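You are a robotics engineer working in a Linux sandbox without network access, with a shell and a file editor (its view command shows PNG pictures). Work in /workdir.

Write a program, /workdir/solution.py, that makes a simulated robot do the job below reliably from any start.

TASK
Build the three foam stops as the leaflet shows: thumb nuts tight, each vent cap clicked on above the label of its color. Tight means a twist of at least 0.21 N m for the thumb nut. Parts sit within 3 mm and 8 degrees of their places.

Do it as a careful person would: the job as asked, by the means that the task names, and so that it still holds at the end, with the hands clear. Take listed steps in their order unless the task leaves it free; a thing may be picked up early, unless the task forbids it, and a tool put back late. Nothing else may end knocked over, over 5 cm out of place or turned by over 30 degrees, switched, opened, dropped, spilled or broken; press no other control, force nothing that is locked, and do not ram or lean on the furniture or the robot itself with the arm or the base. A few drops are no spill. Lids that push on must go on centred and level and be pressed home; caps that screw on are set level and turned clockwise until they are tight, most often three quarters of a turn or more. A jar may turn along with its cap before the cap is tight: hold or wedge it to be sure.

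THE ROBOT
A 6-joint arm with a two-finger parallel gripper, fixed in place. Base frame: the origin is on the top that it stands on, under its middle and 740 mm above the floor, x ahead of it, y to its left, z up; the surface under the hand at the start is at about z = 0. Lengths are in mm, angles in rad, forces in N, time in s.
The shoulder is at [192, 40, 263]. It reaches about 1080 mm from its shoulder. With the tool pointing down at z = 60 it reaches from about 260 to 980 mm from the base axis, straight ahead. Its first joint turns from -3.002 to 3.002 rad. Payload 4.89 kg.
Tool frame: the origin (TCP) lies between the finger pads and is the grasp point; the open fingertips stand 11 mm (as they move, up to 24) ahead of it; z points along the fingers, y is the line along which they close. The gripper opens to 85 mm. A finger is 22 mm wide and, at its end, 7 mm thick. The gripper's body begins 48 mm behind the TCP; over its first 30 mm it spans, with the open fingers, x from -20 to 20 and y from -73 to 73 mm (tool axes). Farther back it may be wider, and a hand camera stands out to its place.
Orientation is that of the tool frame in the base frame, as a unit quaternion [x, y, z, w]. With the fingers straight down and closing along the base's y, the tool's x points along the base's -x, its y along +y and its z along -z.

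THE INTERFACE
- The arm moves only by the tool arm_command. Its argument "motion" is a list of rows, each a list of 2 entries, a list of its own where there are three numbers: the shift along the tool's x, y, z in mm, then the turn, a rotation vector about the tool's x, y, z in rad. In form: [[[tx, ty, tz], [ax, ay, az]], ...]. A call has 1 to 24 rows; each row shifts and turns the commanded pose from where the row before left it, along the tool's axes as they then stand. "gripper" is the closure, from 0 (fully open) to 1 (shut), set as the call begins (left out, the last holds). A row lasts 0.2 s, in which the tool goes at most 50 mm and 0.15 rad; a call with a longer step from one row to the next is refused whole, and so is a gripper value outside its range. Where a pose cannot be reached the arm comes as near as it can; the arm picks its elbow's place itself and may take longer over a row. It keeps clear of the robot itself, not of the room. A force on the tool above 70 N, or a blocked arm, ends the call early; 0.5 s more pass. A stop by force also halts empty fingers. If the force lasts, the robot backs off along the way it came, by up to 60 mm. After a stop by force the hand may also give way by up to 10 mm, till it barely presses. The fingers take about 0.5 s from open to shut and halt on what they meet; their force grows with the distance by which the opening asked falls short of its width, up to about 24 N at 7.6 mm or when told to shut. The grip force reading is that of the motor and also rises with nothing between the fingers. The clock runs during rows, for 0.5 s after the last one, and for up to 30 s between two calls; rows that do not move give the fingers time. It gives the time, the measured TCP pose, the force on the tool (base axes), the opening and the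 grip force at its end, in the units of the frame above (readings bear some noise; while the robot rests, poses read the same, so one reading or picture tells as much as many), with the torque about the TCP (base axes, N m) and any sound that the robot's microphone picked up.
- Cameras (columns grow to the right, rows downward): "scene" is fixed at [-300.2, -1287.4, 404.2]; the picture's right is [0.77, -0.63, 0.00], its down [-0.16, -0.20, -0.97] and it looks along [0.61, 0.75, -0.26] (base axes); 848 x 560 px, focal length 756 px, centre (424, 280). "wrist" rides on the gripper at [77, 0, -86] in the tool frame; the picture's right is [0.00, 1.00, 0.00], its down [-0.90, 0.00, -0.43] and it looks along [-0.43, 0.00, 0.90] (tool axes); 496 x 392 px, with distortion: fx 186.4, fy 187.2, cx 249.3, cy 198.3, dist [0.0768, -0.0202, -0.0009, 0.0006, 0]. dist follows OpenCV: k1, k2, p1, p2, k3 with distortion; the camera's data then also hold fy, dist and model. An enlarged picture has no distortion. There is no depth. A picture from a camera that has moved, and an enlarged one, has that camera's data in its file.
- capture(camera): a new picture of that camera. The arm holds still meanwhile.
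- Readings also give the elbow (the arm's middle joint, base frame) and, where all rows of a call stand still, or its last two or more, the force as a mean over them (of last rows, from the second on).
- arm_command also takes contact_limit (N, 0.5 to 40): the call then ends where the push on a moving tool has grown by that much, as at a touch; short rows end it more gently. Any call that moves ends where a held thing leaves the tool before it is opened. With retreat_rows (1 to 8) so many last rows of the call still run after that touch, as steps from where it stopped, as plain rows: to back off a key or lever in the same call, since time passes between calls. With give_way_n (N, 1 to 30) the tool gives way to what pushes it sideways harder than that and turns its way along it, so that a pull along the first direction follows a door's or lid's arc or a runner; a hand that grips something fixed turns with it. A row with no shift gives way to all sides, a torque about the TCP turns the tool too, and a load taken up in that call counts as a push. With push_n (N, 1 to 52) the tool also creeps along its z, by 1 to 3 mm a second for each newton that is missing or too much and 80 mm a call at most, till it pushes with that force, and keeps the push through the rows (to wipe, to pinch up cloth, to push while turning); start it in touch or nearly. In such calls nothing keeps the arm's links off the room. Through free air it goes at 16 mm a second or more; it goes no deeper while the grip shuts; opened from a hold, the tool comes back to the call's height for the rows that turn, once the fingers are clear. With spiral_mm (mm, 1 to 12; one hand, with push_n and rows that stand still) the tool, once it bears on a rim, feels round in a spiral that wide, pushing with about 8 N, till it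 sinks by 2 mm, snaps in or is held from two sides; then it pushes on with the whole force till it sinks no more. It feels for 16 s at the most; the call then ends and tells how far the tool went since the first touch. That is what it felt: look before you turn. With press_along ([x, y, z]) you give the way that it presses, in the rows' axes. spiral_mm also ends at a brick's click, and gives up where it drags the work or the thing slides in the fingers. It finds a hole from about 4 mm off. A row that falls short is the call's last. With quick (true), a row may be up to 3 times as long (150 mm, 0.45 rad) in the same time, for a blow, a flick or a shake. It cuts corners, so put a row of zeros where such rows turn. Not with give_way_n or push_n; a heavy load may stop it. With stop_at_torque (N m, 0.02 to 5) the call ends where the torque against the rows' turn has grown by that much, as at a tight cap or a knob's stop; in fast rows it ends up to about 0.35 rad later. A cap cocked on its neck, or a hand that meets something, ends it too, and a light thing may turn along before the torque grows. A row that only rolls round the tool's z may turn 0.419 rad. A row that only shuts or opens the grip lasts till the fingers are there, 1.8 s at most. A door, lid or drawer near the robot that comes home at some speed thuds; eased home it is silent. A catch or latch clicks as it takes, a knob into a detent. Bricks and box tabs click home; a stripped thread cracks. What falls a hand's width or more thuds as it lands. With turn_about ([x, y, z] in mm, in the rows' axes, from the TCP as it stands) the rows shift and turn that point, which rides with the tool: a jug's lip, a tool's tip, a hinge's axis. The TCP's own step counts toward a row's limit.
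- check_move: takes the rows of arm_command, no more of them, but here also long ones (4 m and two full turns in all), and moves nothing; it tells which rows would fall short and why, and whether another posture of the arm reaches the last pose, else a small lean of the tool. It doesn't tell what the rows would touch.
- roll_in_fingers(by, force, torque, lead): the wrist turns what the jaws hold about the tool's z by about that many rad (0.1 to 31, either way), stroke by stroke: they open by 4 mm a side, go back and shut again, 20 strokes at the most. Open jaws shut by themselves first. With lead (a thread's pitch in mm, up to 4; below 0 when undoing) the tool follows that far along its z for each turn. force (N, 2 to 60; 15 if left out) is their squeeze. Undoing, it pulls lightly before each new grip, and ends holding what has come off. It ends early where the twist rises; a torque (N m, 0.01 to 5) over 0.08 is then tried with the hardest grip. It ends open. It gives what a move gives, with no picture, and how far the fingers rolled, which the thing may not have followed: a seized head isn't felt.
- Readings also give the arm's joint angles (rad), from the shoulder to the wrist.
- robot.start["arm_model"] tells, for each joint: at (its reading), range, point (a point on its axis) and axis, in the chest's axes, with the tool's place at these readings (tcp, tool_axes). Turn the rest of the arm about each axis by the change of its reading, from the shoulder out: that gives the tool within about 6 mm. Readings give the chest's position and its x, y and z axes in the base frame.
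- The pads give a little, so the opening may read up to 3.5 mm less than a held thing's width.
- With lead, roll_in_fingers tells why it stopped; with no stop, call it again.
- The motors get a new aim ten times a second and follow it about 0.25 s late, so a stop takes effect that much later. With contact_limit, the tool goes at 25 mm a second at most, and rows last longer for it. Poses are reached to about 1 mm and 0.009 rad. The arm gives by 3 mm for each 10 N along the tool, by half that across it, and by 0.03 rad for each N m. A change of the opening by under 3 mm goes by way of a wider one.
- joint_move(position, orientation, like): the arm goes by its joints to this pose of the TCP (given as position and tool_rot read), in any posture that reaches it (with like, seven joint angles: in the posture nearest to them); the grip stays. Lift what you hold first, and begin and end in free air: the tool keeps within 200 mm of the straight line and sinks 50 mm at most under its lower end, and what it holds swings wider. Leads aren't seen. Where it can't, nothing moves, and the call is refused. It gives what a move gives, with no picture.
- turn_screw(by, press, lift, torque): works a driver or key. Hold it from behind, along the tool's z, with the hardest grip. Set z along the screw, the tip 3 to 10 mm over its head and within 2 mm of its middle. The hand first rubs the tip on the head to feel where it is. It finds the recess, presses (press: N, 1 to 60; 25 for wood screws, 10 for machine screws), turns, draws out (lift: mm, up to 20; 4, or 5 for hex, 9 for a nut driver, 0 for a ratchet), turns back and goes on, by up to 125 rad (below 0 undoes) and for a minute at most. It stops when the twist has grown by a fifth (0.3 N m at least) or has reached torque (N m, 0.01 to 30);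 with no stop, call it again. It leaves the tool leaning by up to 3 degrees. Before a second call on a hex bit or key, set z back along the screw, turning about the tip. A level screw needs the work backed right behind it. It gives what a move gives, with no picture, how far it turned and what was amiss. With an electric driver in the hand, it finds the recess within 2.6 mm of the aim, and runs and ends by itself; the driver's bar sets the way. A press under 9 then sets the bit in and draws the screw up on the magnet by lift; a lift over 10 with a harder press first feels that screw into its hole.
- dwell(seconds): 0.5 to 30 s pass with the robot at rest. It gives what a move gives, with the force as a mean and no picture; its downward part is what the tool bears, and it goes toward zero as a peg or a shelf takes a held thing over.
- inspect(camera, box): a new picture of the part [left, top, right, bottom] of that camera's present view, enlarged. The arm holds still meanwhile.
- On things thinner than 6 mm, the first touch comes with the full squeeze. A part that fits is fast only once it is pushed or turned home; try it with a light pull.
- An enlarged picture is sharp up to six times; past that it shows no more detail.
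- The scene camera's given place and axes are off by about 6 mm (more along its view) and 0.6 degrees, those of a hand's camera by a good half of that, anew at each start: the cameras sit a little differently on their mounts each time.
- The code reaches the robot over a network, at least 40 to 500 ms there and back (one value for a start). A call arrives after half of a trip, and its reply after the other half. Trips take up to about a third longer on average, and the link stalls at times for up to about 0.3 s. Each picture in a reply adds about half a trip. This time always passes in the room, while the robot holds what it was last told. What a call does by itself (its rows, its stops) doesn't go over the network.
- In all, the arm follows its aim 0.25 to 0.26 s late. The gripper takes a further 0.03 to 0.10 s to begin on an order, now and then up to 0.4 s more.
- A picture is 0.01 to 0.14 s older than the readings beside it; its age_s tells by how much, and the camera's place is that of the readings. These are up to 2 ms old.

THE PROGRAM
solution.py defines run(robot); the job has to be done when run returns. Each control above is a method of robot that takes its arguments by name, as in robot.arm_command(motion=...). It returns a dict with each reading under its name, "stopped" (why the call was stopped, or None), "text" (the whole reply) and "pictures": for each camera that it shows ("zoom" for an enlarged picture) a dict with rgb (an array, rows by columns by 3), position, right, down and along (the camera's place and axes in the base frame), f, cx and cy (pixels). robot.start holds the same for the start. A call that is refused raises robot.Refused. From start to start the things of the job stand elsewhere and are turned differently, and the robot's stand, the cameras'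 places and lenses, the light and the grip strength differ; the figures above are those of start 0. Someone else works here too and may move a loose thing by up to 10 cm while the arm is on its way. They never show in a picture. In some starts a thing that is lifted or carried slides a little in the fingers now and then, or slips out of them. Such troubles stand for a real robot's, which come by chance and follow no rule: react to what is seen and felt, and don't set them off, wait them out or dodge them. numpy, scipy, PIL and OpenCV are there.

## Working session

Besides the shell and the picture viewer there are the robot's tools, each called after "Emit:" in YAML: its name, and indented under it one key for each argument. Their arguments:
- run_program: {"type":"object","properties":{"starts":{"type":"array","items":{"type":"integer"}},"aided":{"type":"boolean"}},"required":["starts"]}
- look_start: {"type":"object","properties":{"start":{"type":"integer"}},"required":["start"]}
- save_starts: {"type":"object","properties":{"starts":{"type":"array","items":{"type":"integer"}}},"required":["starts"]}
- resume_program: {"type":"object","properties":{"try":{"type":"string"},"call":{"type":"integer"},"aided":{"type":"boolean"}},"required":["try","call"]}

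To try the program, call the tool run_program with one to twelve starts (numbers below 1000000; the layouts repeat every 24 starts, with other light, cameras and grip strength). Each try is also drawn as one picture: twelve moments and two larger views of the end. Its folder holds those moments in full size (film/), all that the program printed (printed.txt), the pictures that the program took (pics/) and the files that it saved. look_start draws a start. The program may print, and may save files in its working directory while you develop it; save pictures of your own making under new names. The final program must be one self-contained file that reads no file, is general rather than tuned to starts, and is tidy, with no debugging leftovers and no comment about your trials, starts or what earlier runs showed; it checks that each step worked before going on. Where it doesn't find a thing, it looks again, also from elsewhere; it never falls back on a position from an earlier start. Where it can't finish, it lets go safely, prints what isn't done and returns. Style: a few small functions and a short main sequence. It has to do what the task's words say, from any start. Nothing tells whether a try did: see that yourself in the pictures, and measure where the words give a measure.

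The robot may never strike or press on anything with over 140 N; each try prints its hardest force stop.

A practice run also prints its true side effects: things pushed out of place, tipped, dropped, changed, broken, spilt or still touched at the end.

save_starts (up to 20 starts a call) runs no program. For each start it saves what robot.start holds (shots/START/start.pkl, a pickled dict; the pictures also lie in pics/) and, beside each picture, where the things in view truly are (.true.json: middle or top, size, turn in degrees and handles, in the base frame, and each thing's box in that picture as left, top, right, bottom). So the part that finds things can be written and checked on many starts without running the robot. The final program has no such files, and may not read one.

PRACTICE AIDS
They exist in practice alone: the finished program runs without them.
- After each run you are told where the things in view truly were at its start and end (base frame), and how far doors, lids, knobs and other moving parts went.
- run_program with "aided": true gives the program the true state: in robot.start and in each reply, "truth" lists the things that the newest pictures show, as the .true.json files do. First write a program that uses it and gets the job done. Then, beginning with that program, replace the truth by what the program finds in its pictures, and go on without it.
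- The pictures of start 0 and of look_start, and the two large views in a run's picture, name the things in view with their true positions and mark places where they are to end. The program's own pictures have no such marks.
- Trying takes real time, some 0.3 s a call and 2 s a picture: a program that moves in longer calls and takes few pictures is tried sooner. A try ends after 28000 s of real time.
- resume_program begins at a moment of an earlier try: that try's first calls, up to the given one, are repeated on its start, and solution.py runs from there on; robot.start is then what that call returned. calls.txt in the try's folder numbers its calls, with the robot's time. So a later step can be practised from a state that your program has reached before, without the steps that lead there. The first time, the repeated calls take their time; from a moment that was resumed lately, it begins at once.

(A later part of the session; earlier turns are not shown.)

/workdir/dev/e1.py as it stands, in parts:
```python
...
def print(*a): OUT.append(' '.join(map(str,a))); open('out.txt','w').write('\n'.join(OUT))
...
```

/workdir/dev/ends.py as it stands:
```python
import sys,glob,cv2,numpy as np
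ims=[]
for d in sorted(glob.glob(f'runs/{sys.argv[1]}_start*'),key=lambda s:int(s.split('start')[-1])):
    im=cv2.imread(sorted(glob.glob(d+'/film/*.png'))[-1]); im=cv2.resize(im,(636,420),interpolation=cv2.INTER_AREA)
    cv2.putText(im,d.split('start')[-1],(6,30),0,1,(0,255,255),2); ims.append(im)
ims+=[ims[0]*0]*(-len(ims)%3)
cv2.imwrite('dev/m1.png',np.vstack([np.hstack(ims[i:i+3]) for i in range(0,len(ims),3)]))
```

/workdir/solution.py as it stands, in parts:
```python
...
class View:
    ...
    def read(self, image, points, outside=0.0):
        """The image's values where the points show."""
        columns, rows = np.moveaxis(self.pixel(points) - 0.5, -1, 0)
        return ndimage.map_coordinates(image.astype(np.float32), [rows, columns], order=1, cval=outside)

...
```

Emit:
run_program:
  starts: [492,494,495,496,497,498,501,503,513,507]

```text
start 492: the program ran to its end; ended at 1079 s after 590 calls; force stops 0; side effects: none; picture: runs/036_start492/film.png
truly, at the start (base frame, mm): chamber seal middle [791.0, -230.0, 18.0], turned -57.0 degrees; float middle [593.0, -44.0, 18.0], turned -177.0 degrees; sight tube middle [617.0, -111.0, 40.0], turned 145.0 degrees; chamber head middle [424.0, -325.0, 11.0], turned 134.0 degrees; chamber seal middle [829.0, -288.0, 18.0], turned -57.0 degrees; float middle [397.0, -70.0, 18.0], turned 159.0 degrees; sight tube middle [542.0, 53.0, 40.0], turned -21.0 degrees; chamber head middle [774.0, -514.0, 11.0], turned 145.0 degrees; chamber seal middle [867.0, -347.0, 18.0], turned -57.0 degrees; float middle [410.0, 19.0, 18.0], turned 147.0 degrees; sight tube middle [392.0, 194.0, 40.0], turned -53.0 degrees; chamber head middle [1010.0, -197.0, 11.0], turned 30.0 degrees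; thumb nut middle [391.0, -189.0, 7.0], turned 176.0 degrees; orange vent cap middle [510.0, -288.0, 10.0], turned -107.0 degrees; thumb nut middle [735.0, -187.0, 7.0], turned 18.0 degrees; green vent cap middle [699.0, -147.0, 10.0], turned -171.0 degrees
truly, at the end (base frame, mm): chamber seal middle [500.0, -139.0, 40.0], turned 11.0 degrees; float middle [639.0, -278.0, 68.0], turned 101.0 degrees; sight tube middle [638.0, -278.0, 83.0], turned 130.0 degrees; chamber head middle [500.0, -140.0, 126.0], turned 156.0 degrees; chamber seal middle [570.0, -208.0, 40.0], turned 49.0 degrees; float middle [570.0, -209.0, 68.0], turned -103.0 degrees; sight tube middle [569.0, -209.0, 83.0], turned -28.0 degrees; chamber head middle [570.0, -209.0, 126.0], turned 153.0 degrees; chamber seal middle [639.0, -278.0, 40.0], turned -177.0 degrees; float middle [501.0, -139.0, 68.0], turned -167.0 degrees; sight tube middle [500.0, -140.0, 83.0], turned -98.0 degrees; chamber head middle [638.0, -278.0, 126.0], turned 142.0 degrees; thumb nut middle [500.0, -139.0, 143.0], turned 160.0 degrees; orange vent cap middle [500.0, -139.0, 166.0], turned -175.0 degrees; thumb nut middle [569.0, -208.0, 143.0], turned -21.0 degrees; green vent cap middle [569.0, -208.0, 166.0], turned 173.0 degrees
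sight tube, foam stop 2: it is not where it was
The three foam stops are built.

start 494: the program ran to its end; ended at 987 s after 587 calls; force stops 0; side effects: none; picture: runs/036_start494/film.png
truly, at the start (base frame, mm): chamber seal middle [773.0, -186.0, 18.0], turned -49.0 degrees; float middle [593.0, -143.0, 18.0], turned -158.0 degrees; sight tube middle [521.0, 7.0, 40.0], turned -76.0 degrees; chamber head middle [462.0, -354.0, 11.0], turned -62.0 degrees; chamber seal middle [819.0, -238.0, 18.0], turned -49.0 degrees; float middle [505.0, -74.0, 18.0], turned 175.0 degrees; sight tube middle [377.0, 198.0, 40.0], turned 88.0 degrees; chamber head middle [694.0, -358.0, 11.0], turned 42.0 degrees; chamber seal middle [865.0, -291.0, 18.0], turned -49.0 degrees; float middle [398.0, -286.0, 18.0], turned -66.0 degrees; sight tube middle [279.0, -37.0, 40.0], turned -42.0 degrees; chamber head middle [778.0, -327.0, 11.0], turned -73.0 degrees; thumb nut middle [514.0, -461.0, 7.0], turned 153.0 degrees; orange vent cap middle [449.0, 94.0, 10.0], turned 123.0 degrees; thumb nut middle [800.0, -470.0, 7.0], turned -117.0 degrees; green vent cap middle [250.0, -143.0, 10.0], turned -177.0 degrees
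truly, at the end (base frame, mm): chamber seal middle [429.0, -139.0, 40.0], turned 57.0 degrees; float middle [567.0, -278.0, 68.0], turned -173.0 degrees; sight tube middle [499.0, -209.0, 83.0], turned -106.0 degrees; chamber head middle [430.0, -139.0, 126.0], turned -48.0 degrees; chamber seal middle [499.0, -209.0, 40.0], turned 41.0 degrees; float middle [429.0, -138.0, 68.0], turned -132.0 degrees; sight tube middle [429.0, -139.0, 83.0], turned 43.0 degrees; chamber head middle [499.0, -209.0, 126.0], turned 33.0 degrees; chamber seal middle [567.0, -278.0, 40.0], turned 11.0 degrees; float middle [499.0, -209.0, 68.0], turned 17.0 degrees; sight tube middle [568.0, -277.0, 83.0], turned -50.0 degrees; chamber head middle [568.0, -278.0, 126.0], turned -81.0 degrees; thumb nut middle [429.0, -139.0, 143.0], turned 139.0 degrees; orange vent cap middle [429.0, -139.0, 166.0], turned 91.0 degrees; thumb nut middle [568.0, -278.0, 143.0], turned -151.0 degrees; green vent cap middle [499.0, -208.0, 166.0], turned -156.0 degrees
The three foam stops are built.

start 495: the program ran to its end; ended at 1264 s after 680 calls; force stops 0; side effects: none; picture: runs/036_start495/film.png
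truly, at the start (base frame, mm): chamber seal middle [848.0, -257.0, 18.0], turned -44.0 degrees; float middle [405.0, -299.0, 18.0], turned 96.0 degrees; sight tube middle [604.0, -78.0, 40.0], turned -157.0 degrees; chamber head middle [692.0, -595.0, 11.0], turned -38.0 degrees; chamber seal middle [898.0, -306.0, 18.0], turned -44.0 degrees; float middle [653.0, -217.0, 18.0], turned 1.0 degrees; sight tube middle [297.0, -117.0, 40.0], turned 39.0 degrees; chamber head middle [1058.0, -327.0, 11.0], turned -134.0 degrees; chamber seal middle [949.0, -355.0, 18.0], turned -44.0 degrees; float middle [569.0, -166.0, 18.0], turned -161.0 degrees; sight tube middle [677.0, -127.0, 40.0], turned 85.0 degrees; chamber head middle [849.0, -432.0, 11.0], turned -47.0 degrees; thumb nut middle [472.0, -324.0, 7.0], turned -84.0 degrees; orange vent cap middle [504.0, -376.0, 10.0], turned -24.0 degrees; thumb nut middle [782.0, -230.0, 7.0], turned 127.0 degrees; green vent cap middle [376.0, -169.0, 10.0], turned 156.0 degrees
truly, at the end (base frame, mm): chamber seal middle [500.0, -209.0, 40.0], turned 69.0 degrees; float middle [500.0, -209.0, 68.0], turned 178.0 degrees; sight tube middle [569.0, -279.0, 83.0], turned -180.0 degrees; chamber head middle [569.0, -280.0, 126.0], turned -30.0 degrees; chamber seal middle [638.0, -349.0, 40.0], turned 24.0 degrees; float middle [639.0, -348.0, 68.0], turned -13.0 degrees; sight tube middle [500.0, -209.0, 83.0], turned 54.0 degrees; chamber head middle [639.0, -349.0, 126.0], turned -149.0 degrees; chamber seal middle [570.0, -279.0, 40.0], turned -126.0 degrees; float middle [570.0, -279.0, 68.0], turned 169.0 degrees; sight tube middle [639.0, -348.0, 83.0], turned 124.0 degrees; chamber head middle [501.0, -210.0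, 126.0], turned -55.0 degrees; thumb nut middle [500.0, -210.0, 143.0], turned 169.0 degrees; orange vent cap middle [500.0, -210.0, 166.0], turned -18.0 degrees; thumb nut middle [569.0, -279.0, 143.0], turned 79.0 degrees; green vent cap middle [569.0, -279.0, 166.0], turned 162.0 degrees
sight tube, foam stop 3: stopped in row 14: the held thing left the tool
The three foam stops are built.

start 496: the program ran to its end; ended at 1161 s after 647 calls; force stops 0; side effects: none; picture: runs/036_start496/film.png
truly, at the start (base frame, mm): chamber seal middle [766.0, -205.0, 18.0], turned -20.0 degrees; float middle [567.0, -8.0, 18.0], turned 75.0 degrees; sight tube middle [360.0, 239.0, 40.0], turned -74.0 degrees; chamber head middle [353.0, -250.0, 11.0], turned 37.0 degrees; chamber seal middle [832.0, -229.0, 18.0], turned -20.0 degrees; float middle [257.0, 83.0, 18.0], turned -89.0 degrees; sight tube middle [257.0, -110.0, 40.0], turned -111.0 degrees; chamber head middle [571.0, -338.0, 11.0], turned -8.0 degrees; chamber seal middle [898.0, -253.0, 18.0], turned -20.0 degrees; float middle [513.0, 220.0, 18.0], turned 56.0 degrees; sight tube middle [427.0, 119.0, 40.0], turned 42.0 degrees; chamber head middle [687.0, -250.0, 11.0], turned -134.0 degrees; thumb nut middle [617.0, -119.0, 7.0], turned -167.0 degrees; orange vent cap middle [404.0, 36.0, 10.0], turned 154.0 degrees; thumb nut middle [533.0, 95.0, 7.0], turned -59.0 degrees; green vent cap middle [679.0, -93.0, 10.0], turned 84.0 degrees
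truly, at the end (base frame, mm): chamber seal middle [429.0, -68.0, 40.0], turned 34.0 degrees; float middle [569.0, -207.0, 68.0], turned 53.0 degrees; sight tube middle [429.0, -68.0, 83.0], turned -119.0 degrees; chamber head middle [429.0, -68.0, 126.0], turned 67.0 degrees; chamber seal middle [499.0, -138.0, 40.0], turned 168.0 degrees; float middle [430.0, -68.0, 68.0], turned -51.0 degrees; sight tube middle [568.0, -206.0, 83.0], turned -81.0 degrees; chamber head middle [499.0, -138.0, 126.0], turned 6.0 degrees; chamber seal middle [568.0, -207.0, 40.0], turned 111.0 degrees; float middle [498.0, -138.0, 68.0], turned -49.0 degrees; sight tube middle [498.0, -138.0, 83.0], turned 4.0 degrees; chamber head middle [568.0, -207.0, 126.0], turned -137.0 degrees; thumb nut middle [499.0, -138.0, 143.0], turned -170.0 degrees; orange vent cap middle [429.0, -68.0, 166.0], turned 160.0 degrees; thumb nut middle [429.0, -68.0, 143.0], turned -109.0 degrees; green vent cap middle [499.0, -138.0, 166.0], turned 71.0 degrees
head, foam stop 3: the fingers missed it
The three foam stops are built.

start 497: the program ran to its end; ended at 1146 s after 669 calls; force stops 0; side effects: none; picture: runs/036_start497/film.png
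truly, at the start (base frame, mm): chamber seal middle [805.0, -245.0, 18.0], turned -20.0 degrees; float middle [632.0, -87.0, 18.0], turned 51.0 degrees; sight tube middle [520.0, 102.0, 40.0], turned -22.0 degrees; chamber head middle [547.0, -24.0, 11.0], turned -114.0 degrees; chamber seal middle [871.0, -269.0, 18.0], turned -20.0 degrees; float middle [251.0, -38.0, 18.0], turned 122.0 degrees; sight tube middle [405.0, 177.0, 40.0], turned 146.0 degrees; chamber head middle [684.0, -39.0, 11.0], turned -11.0 degrees; chamber seal middle [937.0, -292.0, 18.0], turned -20.0 degrees; float middle [281.0, -109.0, 18.0], turned -21.0 degrees; sight tube middle [357.0, 276.0, 40.0], turned 70.0 degrees; chamber head middle [987.0, -136.0, 11.0], turned 43.0 degrees; thumb nut middle [394.0, -277.0, 7.0], turned -90.0 degrees; orange vent cap middle [340.0, -226.0, 10.0], turned 87.0 degrees; thumb nut middle [397.0, -189.0, 7.0], turned 93.0 degrees; green vent cap middle [509.0, -295.0, 10.0], turned 100.0 degrees
truly, at the end (base frame, mm): chamber seal middle [430.0, -68.0, 40.0], turned 63.0 degrees; float middle [567.0, -206.0, 68.0], turned 36.0 degrees; sight tube middle [568.0, -208.0, 83.0], turned -52.0 degrees; chamber head middle [430.0, -68.0, 126.0], turned -121.0 degrees; chamber seal middle [499.0, -137.0, 40.0], turned 161.0 degrees; float middle [429.0, -69.0, 68.0], turned -159.0 degrees; sight tube middle [498.0, -138.0, 83.0], turned 87.0 degrees; chamber head middle [499.0, -138.0, 126.0], turned -49.0 degrees; chamber seal middle [568.0, -208.0, 40.0], turned 109.0 degrees; float middle [499.0, -137.0, 68.0], turned 61.0 degrees; sight tube middle [429.0, -68.0, 83.0], turned 17.0 degrees; chamber head middle [568.0, -208.0, 126.0], turned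 -174.0 degrees; thumb nut middle [499.0, -138.0, 143.0], turned -100.0 degrees; orange vent cap middle [429.0, -68.0, 166.0], turned 118.0 degrees; thumb nut middle [429.0, -68.0, 143.0], turned 24.0 degrees; green vent cap middle [499.0, -138.0, 166.0], turned 100.0 degrees
sight tube, foam stop 2: the fingers missed it
The three foam stops are built.

start 498: the program ran to its end; ended at 1376 s after 706 calls; force stops 0; side effects: none; picture: runs/036_start498/film.png
truly, at the start (base frame, mm): chamber seal middle [793.0, -266.0, 18.0], turned -26.0 degrees; float middle [396.0, 172.0, 18.0], turned -20.0 degrees; sight tube middle [753.0, -90.0, 40.0], turned -135.0 degrees; chamber head middle [416.0, -262.0, 11.0], turned -55.0 degrees; chamber seal middle [856.0, -296.0, 18.0], turned -26.0 degrees; float middle [569.0, 228.0, 18.0], turned 143.0 degrees; sight tube middle [610.0, 9.0, 40.0], turned -86.0 degrees; chamber head middle [670.0, -508.0, 11.0], turned 4.0 degrees; chamber seal middle [919.0, -326.0, 18.0], turned -26.0 degrees; float middle [395.0, -349.0, 18.0], turned 19.0 degrees; sight tube middle [345.0, -129.0, 40.0], turned -15.0 degrees; chamber head middle [817.0, -450.0, 11.0], turned -155.0 degrees; thumb nut middle [488.0, -429.0, 7.0], turned -139.0 degrees; orange vent cap middle [390.0, -180.0, 10.0], turned -160.0 degrees; thumb nut middle [704.0, -170.0, 7.0], turned -104.0 degrees; green vent cap middle [531.0, -26.0, 10.0], turned -27.0 degrees
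truly, at the end (base frame, mm): chamber seal middle [500.0, -140.0, 40.0], turned 56.0 degrees; float middle [501.0, -139.0, 68.0], turned -6.0 degrees; sight tube middle [638.0, -278.0, 83.0], turned 71.0 degrees; chamber head middle [499.0, -139.0, 126.0], turned -40.0 degrees; chamber seal middle [639.0, -278.0, 40.0], turned -157.0 degrees; float middle [569.0, -208.0, 68.0], turned 130.0 degrees; sight tube middle [569.0, -209.0, 83.0], turned -112.0 degrees; chamber head middle [569.0, -209.0, 126.0], turned 19.0 degrees; chamber seal middle [569.0, -208.0, 40.0], turned 167.0 degrees; float middle [638.0, -278.0, 68.0], turned 41.0 degrees; sight tube middle [500.0, -139.0, 83.0], turned -1.0 degrees; chamber head middle [639.0, -278.0, 126.0], turned -154.0 degrees; thumb nut middle [639.0, -278.0, 143.0], turned -141.0 degrees; orange vent cap middle [500.0, -139.0, 166.0], turned -146.0 degrees; thumb nut middle [569.0, -208.0, 143.0], turned -145.0 degrees; green vent cap middle [569.0, -208.0, 166.0], turned -59.0 degrees
sight tube, foam stop 3: stopped in row 12: the held thing left the tool
The three foam stops are built.

start 501: the program ran to its end; ended at 1145 s after 588 calls; force stops 0; side effects: none; picture: runs/036_start501/film.png
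truly, at the start (base frame, mm): chamber seal middle [806.0, 393.0, 18.0], turned -4.0 degrees; float middle [571.0, 2.0, 18.0], turned -112.0 degrees; sight tube middle [578.0, 313.0, 40.0], turned -163.0 degrees; chamber head middle [842.0, 150.0, 11.0], turned 20.0 degrees; chamber seal middle [876.0, 387.0, 18.0], turned -4.0 degrees; float middle [519.0, 374.0, 18.0], turned -78.0 degrees; sight tube middle [471.0, 300.0, 40.0], turned 14.0 degrees; chamber head middle [895.0, 480.0, 11.0], turned -89.0 degrees; chamber seal middle [946.0, 382.0, 18.0], turned -4.0 degrees; float middle [405.0, 233.0, 18.0], turned 4.0 degrees; sight tube middle [315.0, 98.0, 40.0], turned -179.0 degrees; chamber head middle [926.0, 237.0, 11.0], turned -107.0 degrees; thumb nut middle [763.0, 88.0, 7.0], turned 77.0 degrees; orange vent cap middle [181.0, 213.0, 10.0], turned -178.0 degrees; thumb nut middle [747.0, 309.0, 7.0], turned -174.0 degrees; green vent cap middle [403.0, 358.0, 10.0], turned -147.0 degrees
truly, at the end (base frame, mm): chamber seal middle [502.0, 205.0, 40.0], turned 109.0 degrees; float middle [699.0, 204.0, 68.0], turned -90.0 degrees; sight tube middle [698.0, 205.0, 83.0], turned -170.0 degrees; chamber head middle [502.0, 205.0, 126.0], turned 27.0 degrees; chamber seal middle [600.0, 205.0, 40.0], turned -72.0 degrees; float middle [600.0, 206.0, 68.0], turned -71.0 degrees; sight tube middle [600.0, 205.0, 83.0], turned -1.0 degrees; chamber head middle [697.0, 205.0, 126.0], turned 30.0 degrees; chamber seal middle [698.0, 205.0, 40.0], turned 132.0 degrees; float middle [502.0, 205.0, 68.0], turned 28.0 degrees; sight tube middle [502.0, 205.0, 83.0], turned -163.0 degrees; chamber head middle [601.0, 205.0, 126.0], turned -106.0 degrees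; thumb nut middle [698.0, 205.0, 143.0], turned 60.0 degrees; orange vent cap middle [502.0, 205.0, 166.0], turned 175.0 degrees; thumb nut middle [600.0, 205.0, 143.0], turned 144.0 degrees; green vent cap middle [600.0, 205.0, 166.0], turned -170.0 degrees
The three foam stops are built.

start 503: the program ran to its end; ended at 1313 s after 652 calls; force stops 0; side effects: none; picture: runs/036_start503/film.png
truly, at the start (base frame, mm): chamber seal middle [810.0, -235.0, 18.0], turned -43.0 degrees; float middle [673.0, -54.0, 18.0], turned 25.0 degrees; sight tube middle [283.0, -176.0, 40.0], turned 45.0 degrees; chamber head middle [454.0, -398.0, 11.0], turned -85.0 degrees; chamber seal middle [861.0, -283.0, 18.0], turned -43.0 degrees; float middle [565.0, 141.0, 18.0], turned 86.0 degrees; sight tube middle [739.0, -132.0, 40.0], turned 93.0 degrees; chamber head middle [816.0, -448.0, 11.0], turned 160.0 degrees; chamber seal middle [912.0, -331.0, 18.0], turned -43.0 degrees; float middle [372.0, -168.0, 18.0], turned 37.0 degrees; sight tube middle [578.0, -69.0, 40.0], turned 179.0 degrees; chamber head middle [589.0, -392.0, 11.0], turned -144.0 degrees; thumb nut middle [703.0, -530.0, 7.0], turned 35.0 degrees; orange vent cap middle [537.0, -2.0, 10.0], turned 19.0 degrees; thumb nut middle [685.0, -186.0, 7.0], turned -17.0 degrees; green vent cap middle [508.0, -331.0, 10.0], turned 56.0 degrees
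truly, at the end (base frame, mm): chamber seal middle [500.0, -140.0, 40.0], turned 36.0 degrees; float middle [638.0, -278.0, 68.0], turned -1.0 degrees; sight tube middle [500.0, -139.0, 83.0], turned 75.0 degrees; chamber head middle [500.0, -139.0, 126.0], turned -63.0 degrees; chamber seal middle [569.0, -208.0, 40.0], turned -119.0 degrees; float middle [499.0, -140.0, 68.0], turned 3.0 degrees; sight tube middle [639.0, -277.0, 83.0], turned 81.0 degrees; chamber head middle [639.0, -278.0, 126.0], turned 159.0 degrees; chamber seal middle [639.0, -278.0, 40.0], turned 176.0 degrees; float middle [570.0, -208.0, 68.0], turned 112.0 degrees; sight tube middle [570.0, -208.0, 83.0], turned 163.0 degrees; chamber head middle [569.0, -208.0, 126.0], turned -99.0 degrees; thumb nut middle [569.0, -208.0, 143.0], turned 21.0 degrees; orange vent cap middle [500.0, -139.0, 166.0], turned -3.0 degrees; thumb nut middle [500.0, -139.0, 143.0], turned -25.0 degrees; green vent cap middle [569.0, -208.0, 166.0], turned 72.0 degrees
thumb nut, foam stop 2: stopped in row 10: the held thing left the tool
The three foam stops are built.

start 513: the program ran to its end; ended at 1644 s after 839 calls; force stops 0; side effects: none; picture: runs/036_start513/film.png
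truly, at the start (base frame, mm): chamber seal middle [403.0, -603.0, 18.0], turned -68.0 degrees; float middle [112.0, -287.0, 18.0], turned -118.0 degrees; sight tube middle [51.0, -310.0, 40.0], turned 11.0 degrees; chamber head middle [451.0, -370.0, 11.0], turned -27.0 degrees; chamber seal middle [429.0, -668.0, 18.0], turned -68.0 degrees; float middle [255.0, -155.0, 18.0], turned 110.0 degrees; sight tube middle [367.0, -343.0, 40.0], turned 7.0 degrees; chamber head middle [319.0, -555.0, 11.0], turned -170.0 degrees; chamber seal middle [456.0, -733.0, 18.0], turned -68.0 degrees; float middle [426.0, -20.0, 18.0], turned 116.0 degrees; sight tube middle [419.0, -137.0, 40.0], turned 134.0 degrees; chamber head middle [572.0, -722.0, 11.0], turned -177.0 degrees; thumb nut middle [368.0, -417.0, 7.0], turned -133.0 degrees; orange vent cap middle [442.0, 28.0, 10.0], turned -15.0 degrees; thumb nut middle [91.0, -591.0, 7.0], turned -144.0 degrees; green vent cap middle [247.0, -38.0, 10.0], turned -42.0 degrees
truly, at the end (base frame, mm): chamber seal middle [255.0, -252.0, 40.0], turned -15.0 degrees; float middle [254.0, -448.0, 68.0], turned -162.0 degrees; sight tube middle [255.0, -449.0, 83.0], turned -26.0 degrees; chamber head middle [256.0, -252.0, 126.0], turned -50.0 degrees; chamber seal middle [255.0, -350.0, 40.0], turned -11.0 degrees; float middle [255.0, -349.0, 68.0], turned 103.0 degrees; sight tube middle [256.0, -350.0, 83.0], turned -8.0 degrees; chamber head middle [256.0, -350.0, 126.0], turned 91.0 degrees; chamber seal middle [255.0, -449.0, 40.0], turned 52.0 degrees; float middle [254.0, -252.0, 68.0], turned 117.0 degrees; sight tube middle [256.0, -252.0, 83.0], turned 104.0 degrees; chamber head middle [255.0, -448.0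, 126.0], turned 160.0 degrees; thumb nut middle [255.0, -252.0, 143.0], turned -177.0 degrees; orange vent cap middle [255.0, -252.0, 166.0], turned -96.0 degrees; thumb nut middle [255.0, -350.0, 143.0], turned -145.0 degrees; green vent cap middle [255.0, -350.0, 166.0], turned -71.0 degrees
head, foam stop 2: stopped in row 8: the held thing left the tool
thumb nut, foam stop 2: stopped in row 9: the held thing left the tool
The three foam stops are built.

start 507: the program ran to its end; ended at 1388 s after 665 calls; force stops 0; side effects: none; picture: runs/036_start507/film.png
truly, at the start (base frame, mm): chamber seal middle [749.0, -158.0, 18.0], turned -55.0 degrees; float middle [341.0, -136.0, 18.0], turned 37.0 degrees; sight tube middle [320.0, -238.0, 40.0], turned -70.0 degrees; chamber head middle [781.0, -375.0, 11.0], turned 52.0 degrees; chamber seal middle [790.0, -215.0, 18.0], turned -55.0 degrees; float middle [265.0, 169.0, 18.0], turned -158.0 degrees; sight tube middle [456.0, 300.0, 40.0], turned 48.0 degrees; chamber head middle [656.0, -122.0, 11.0], turned -86.0 degrees; chamber seal middle [830.0, -272.0, 18.0], turned -55.0 degrees; float middle [487.0, 123.0, 18.0], turned 16.0 degrees; sight tube middle [532.0, 4.0, 40.0], turned -146.0 degrees; chamber head middle [916.0, -211.0, 11.0], turned -34.0 degrees; thumb nut middle [590.0, -323.0, 7.0], turned -96.0 degrees; orange vent cap middle [423.0, 89.0, 10.0], turned -113.0 degrees; thumb nut middle [727.0, -52.0, 7.0], turned 46.0 degrees; green vent cap middle [514.0, -261.0, 10.0], turned -158.0 degrees
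truly, at the end (base frame, mm): chamber seal middle [430.0, -69.0, 40.0], turned -9.0 degrees; float middle [568.0, -207.0, 68.0], turned 31.0 degrees; sight tube middle [568.0, -207.0, 83.0], turned -40.0 degrees; chamber head middle [569.0, -207.0, 126.0], turned 52.0 degrees; chamber seal middle [499.0, -138.0, 40.0], turned -3.0 degrees; float middle [429.0, -68.0, 68.0], turned -143.0 degrees; sight tube middle [430.0, -68.0, 83.0], turned -4.0 degrees; chamber head middle [430.0, -69.0, 126.0], turned -94.0 degrees; chamber seal middle [568.0, -207.0, 40.0], turned -5.0 degrees; float middle [498.0, -137.0, 68.0], turned 17.0 degrees; sight tube middle [498.0, -138.0, 83.0], turned -168.0 degrees; chamber head middle [499.0, -138.0, 126.0], turned -52.0 degrees; thumb nut middle [499.0, -138.0, 143.0], turned -124.0 degrees; orange vent cap middle [429.0, -68.0, 166.0], turned -140.0 degrees; thumb nut middle [429.0, -68.0, 143.0], turned -17.0 degrees; green vent cap middle [499.0, -138.0, 166.0], turned -65.0 degrees
thumb nut, foam stop 1: the fingers missed it
The three foam stops are built.
```

```bash
cd /workdir && python dev/ends.py 036
ls runs/036_start507 runs/036_start507/film; cmp solution.py dev/clean_v7.py && echo same
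```

```text
runs/036_start507:
calls.txt
film
film.png
pics
printed.txt
solution.py

runs/036_start507/film:
00_0s.png
01_38s.png
02_83s.png
03_130s.png
04_194s.png
05_304s.png
06_477s.png
07_664s.png
08_831s.png
09_972s.png
10_1203s.png
11_1388s.png
same
```

View /workdir/dev/m1.png

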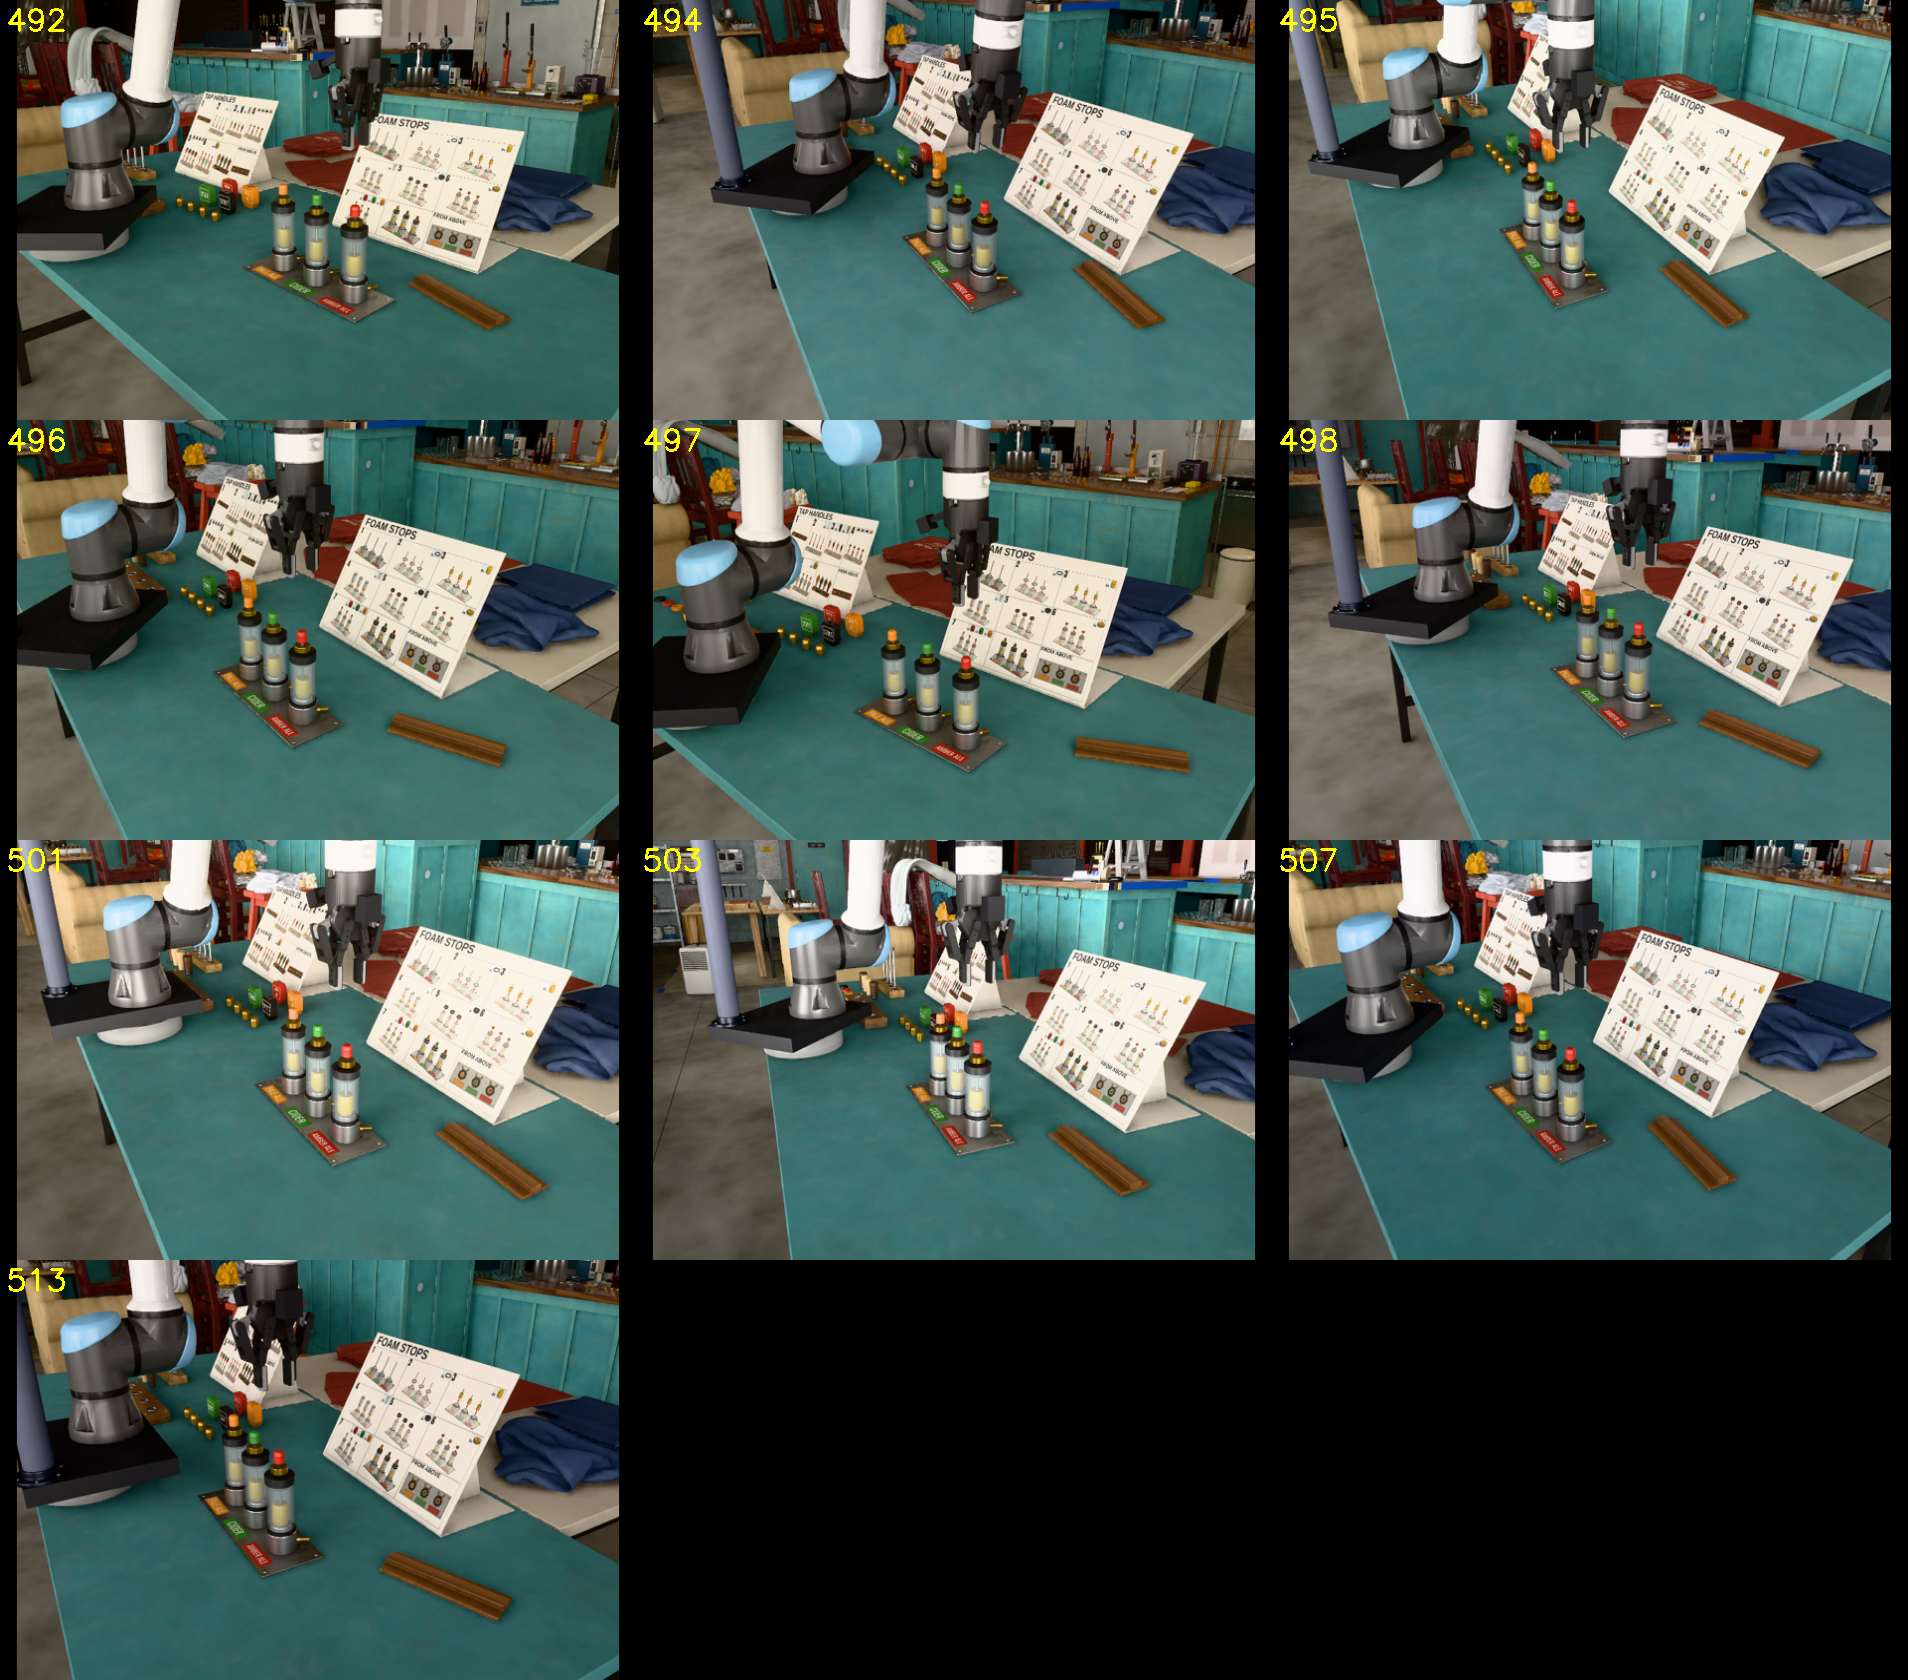

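```bash
cd /workdir && cmp solution.py dev/clean_v7.py && echo same && python -c "import ast;ast.parse(open('solution.py').read());print('parses')" && wc -l solution.py && grep -nE "open\(|pickle|truth|imwrite|\.save\(|np\.load" solution.py; grep -nE "^(import|from) " solution.py; ls -d */ ; ls -dt */*036* */*/*036* 2>/dev/null | head -20
```

```text
same
parses
1402 solution.py
9:from contextlib import suppress
10:from dataclasses import dataclass, replace
11:from functools import cache, lru_cache
12:from itertools import chain, permutations, product
14:import cv2
15:import numpy as np
16:from scipy import ndimage
17:from scipy.optimize import least_squares
18:from scipy.spatial.distance import cdist
19:from scipy.spatial.transform import Rotation as Rot
dev/
old/
pics/
runs/
shots/
src/
start0/
runs/036_start513
runs/036_start498
runs/036_start507
runs/036_start503
runs/036_start495
runs/036_start497
runs/036_start496
runs/036_start501
runs/036_start492
runs/036_start494
```

```bash
cd /workdir && for d in runs/036_*; do echo "== $d"; cat $d/printed.txt | cut -c1-200 | tail -15; done; ls runs/036_start513 runs/036_start513/film; ls -t /tmp/*.png dev/*.png /tmp/*.jpg 2>/dev/null | head -5
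```

```text
== runs/036_start492
sight tube, foam stop 2: it is not where it was
The three foam stops are built.
== runs/036_start494
The three foam stops are built.
== runs/036_start495
sight tube, foam stop 3: stopped in row 14: the held thing left the tool
The three foam stops are built.
== runs/036_start496
head, foam stop 3: the fingers missed it
The three foam stops are built.
== runs/036_start497
sight tube, foam stop 2: the fingers missed it
The three foam stops are built.
== runs/036_start498
sight tube, foam stop 3: stopped in row 12: the held thing left the tool
The three foam stops are built.
== runs/036_start501
The three foam stops are built.
== runs/036_start503
thumb nut, foam stop 2: stopped in row 10: the held thing left the tool
The three foam stops are built.
== runs/036_start507
thumb nut, foam stop 1: the fingers missed it
The three foam stops are built.
== runs/036_start513
head, foam stop 2: stopped in row 8: the held thing left the tool
thumb nut, foam stop 2: stopped in row 9: the held thing left the tool
The three foam stops are built.
runs/036_start513:
calls.txt
film
film.png
pics
printed.txt
solution.py

runs/036_start513/film:
00_0s.png
01_53s.png
02_91s.png
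03_159s.png
04_250s.png
05_402s.png
06_555s.png
07_816s.png
08_952s.png
09_1176s.png
10_1375s.png
11_1644s.png
dev/m1.png
dev/m2.png
dev/m3.png
/tmp/m.png
```

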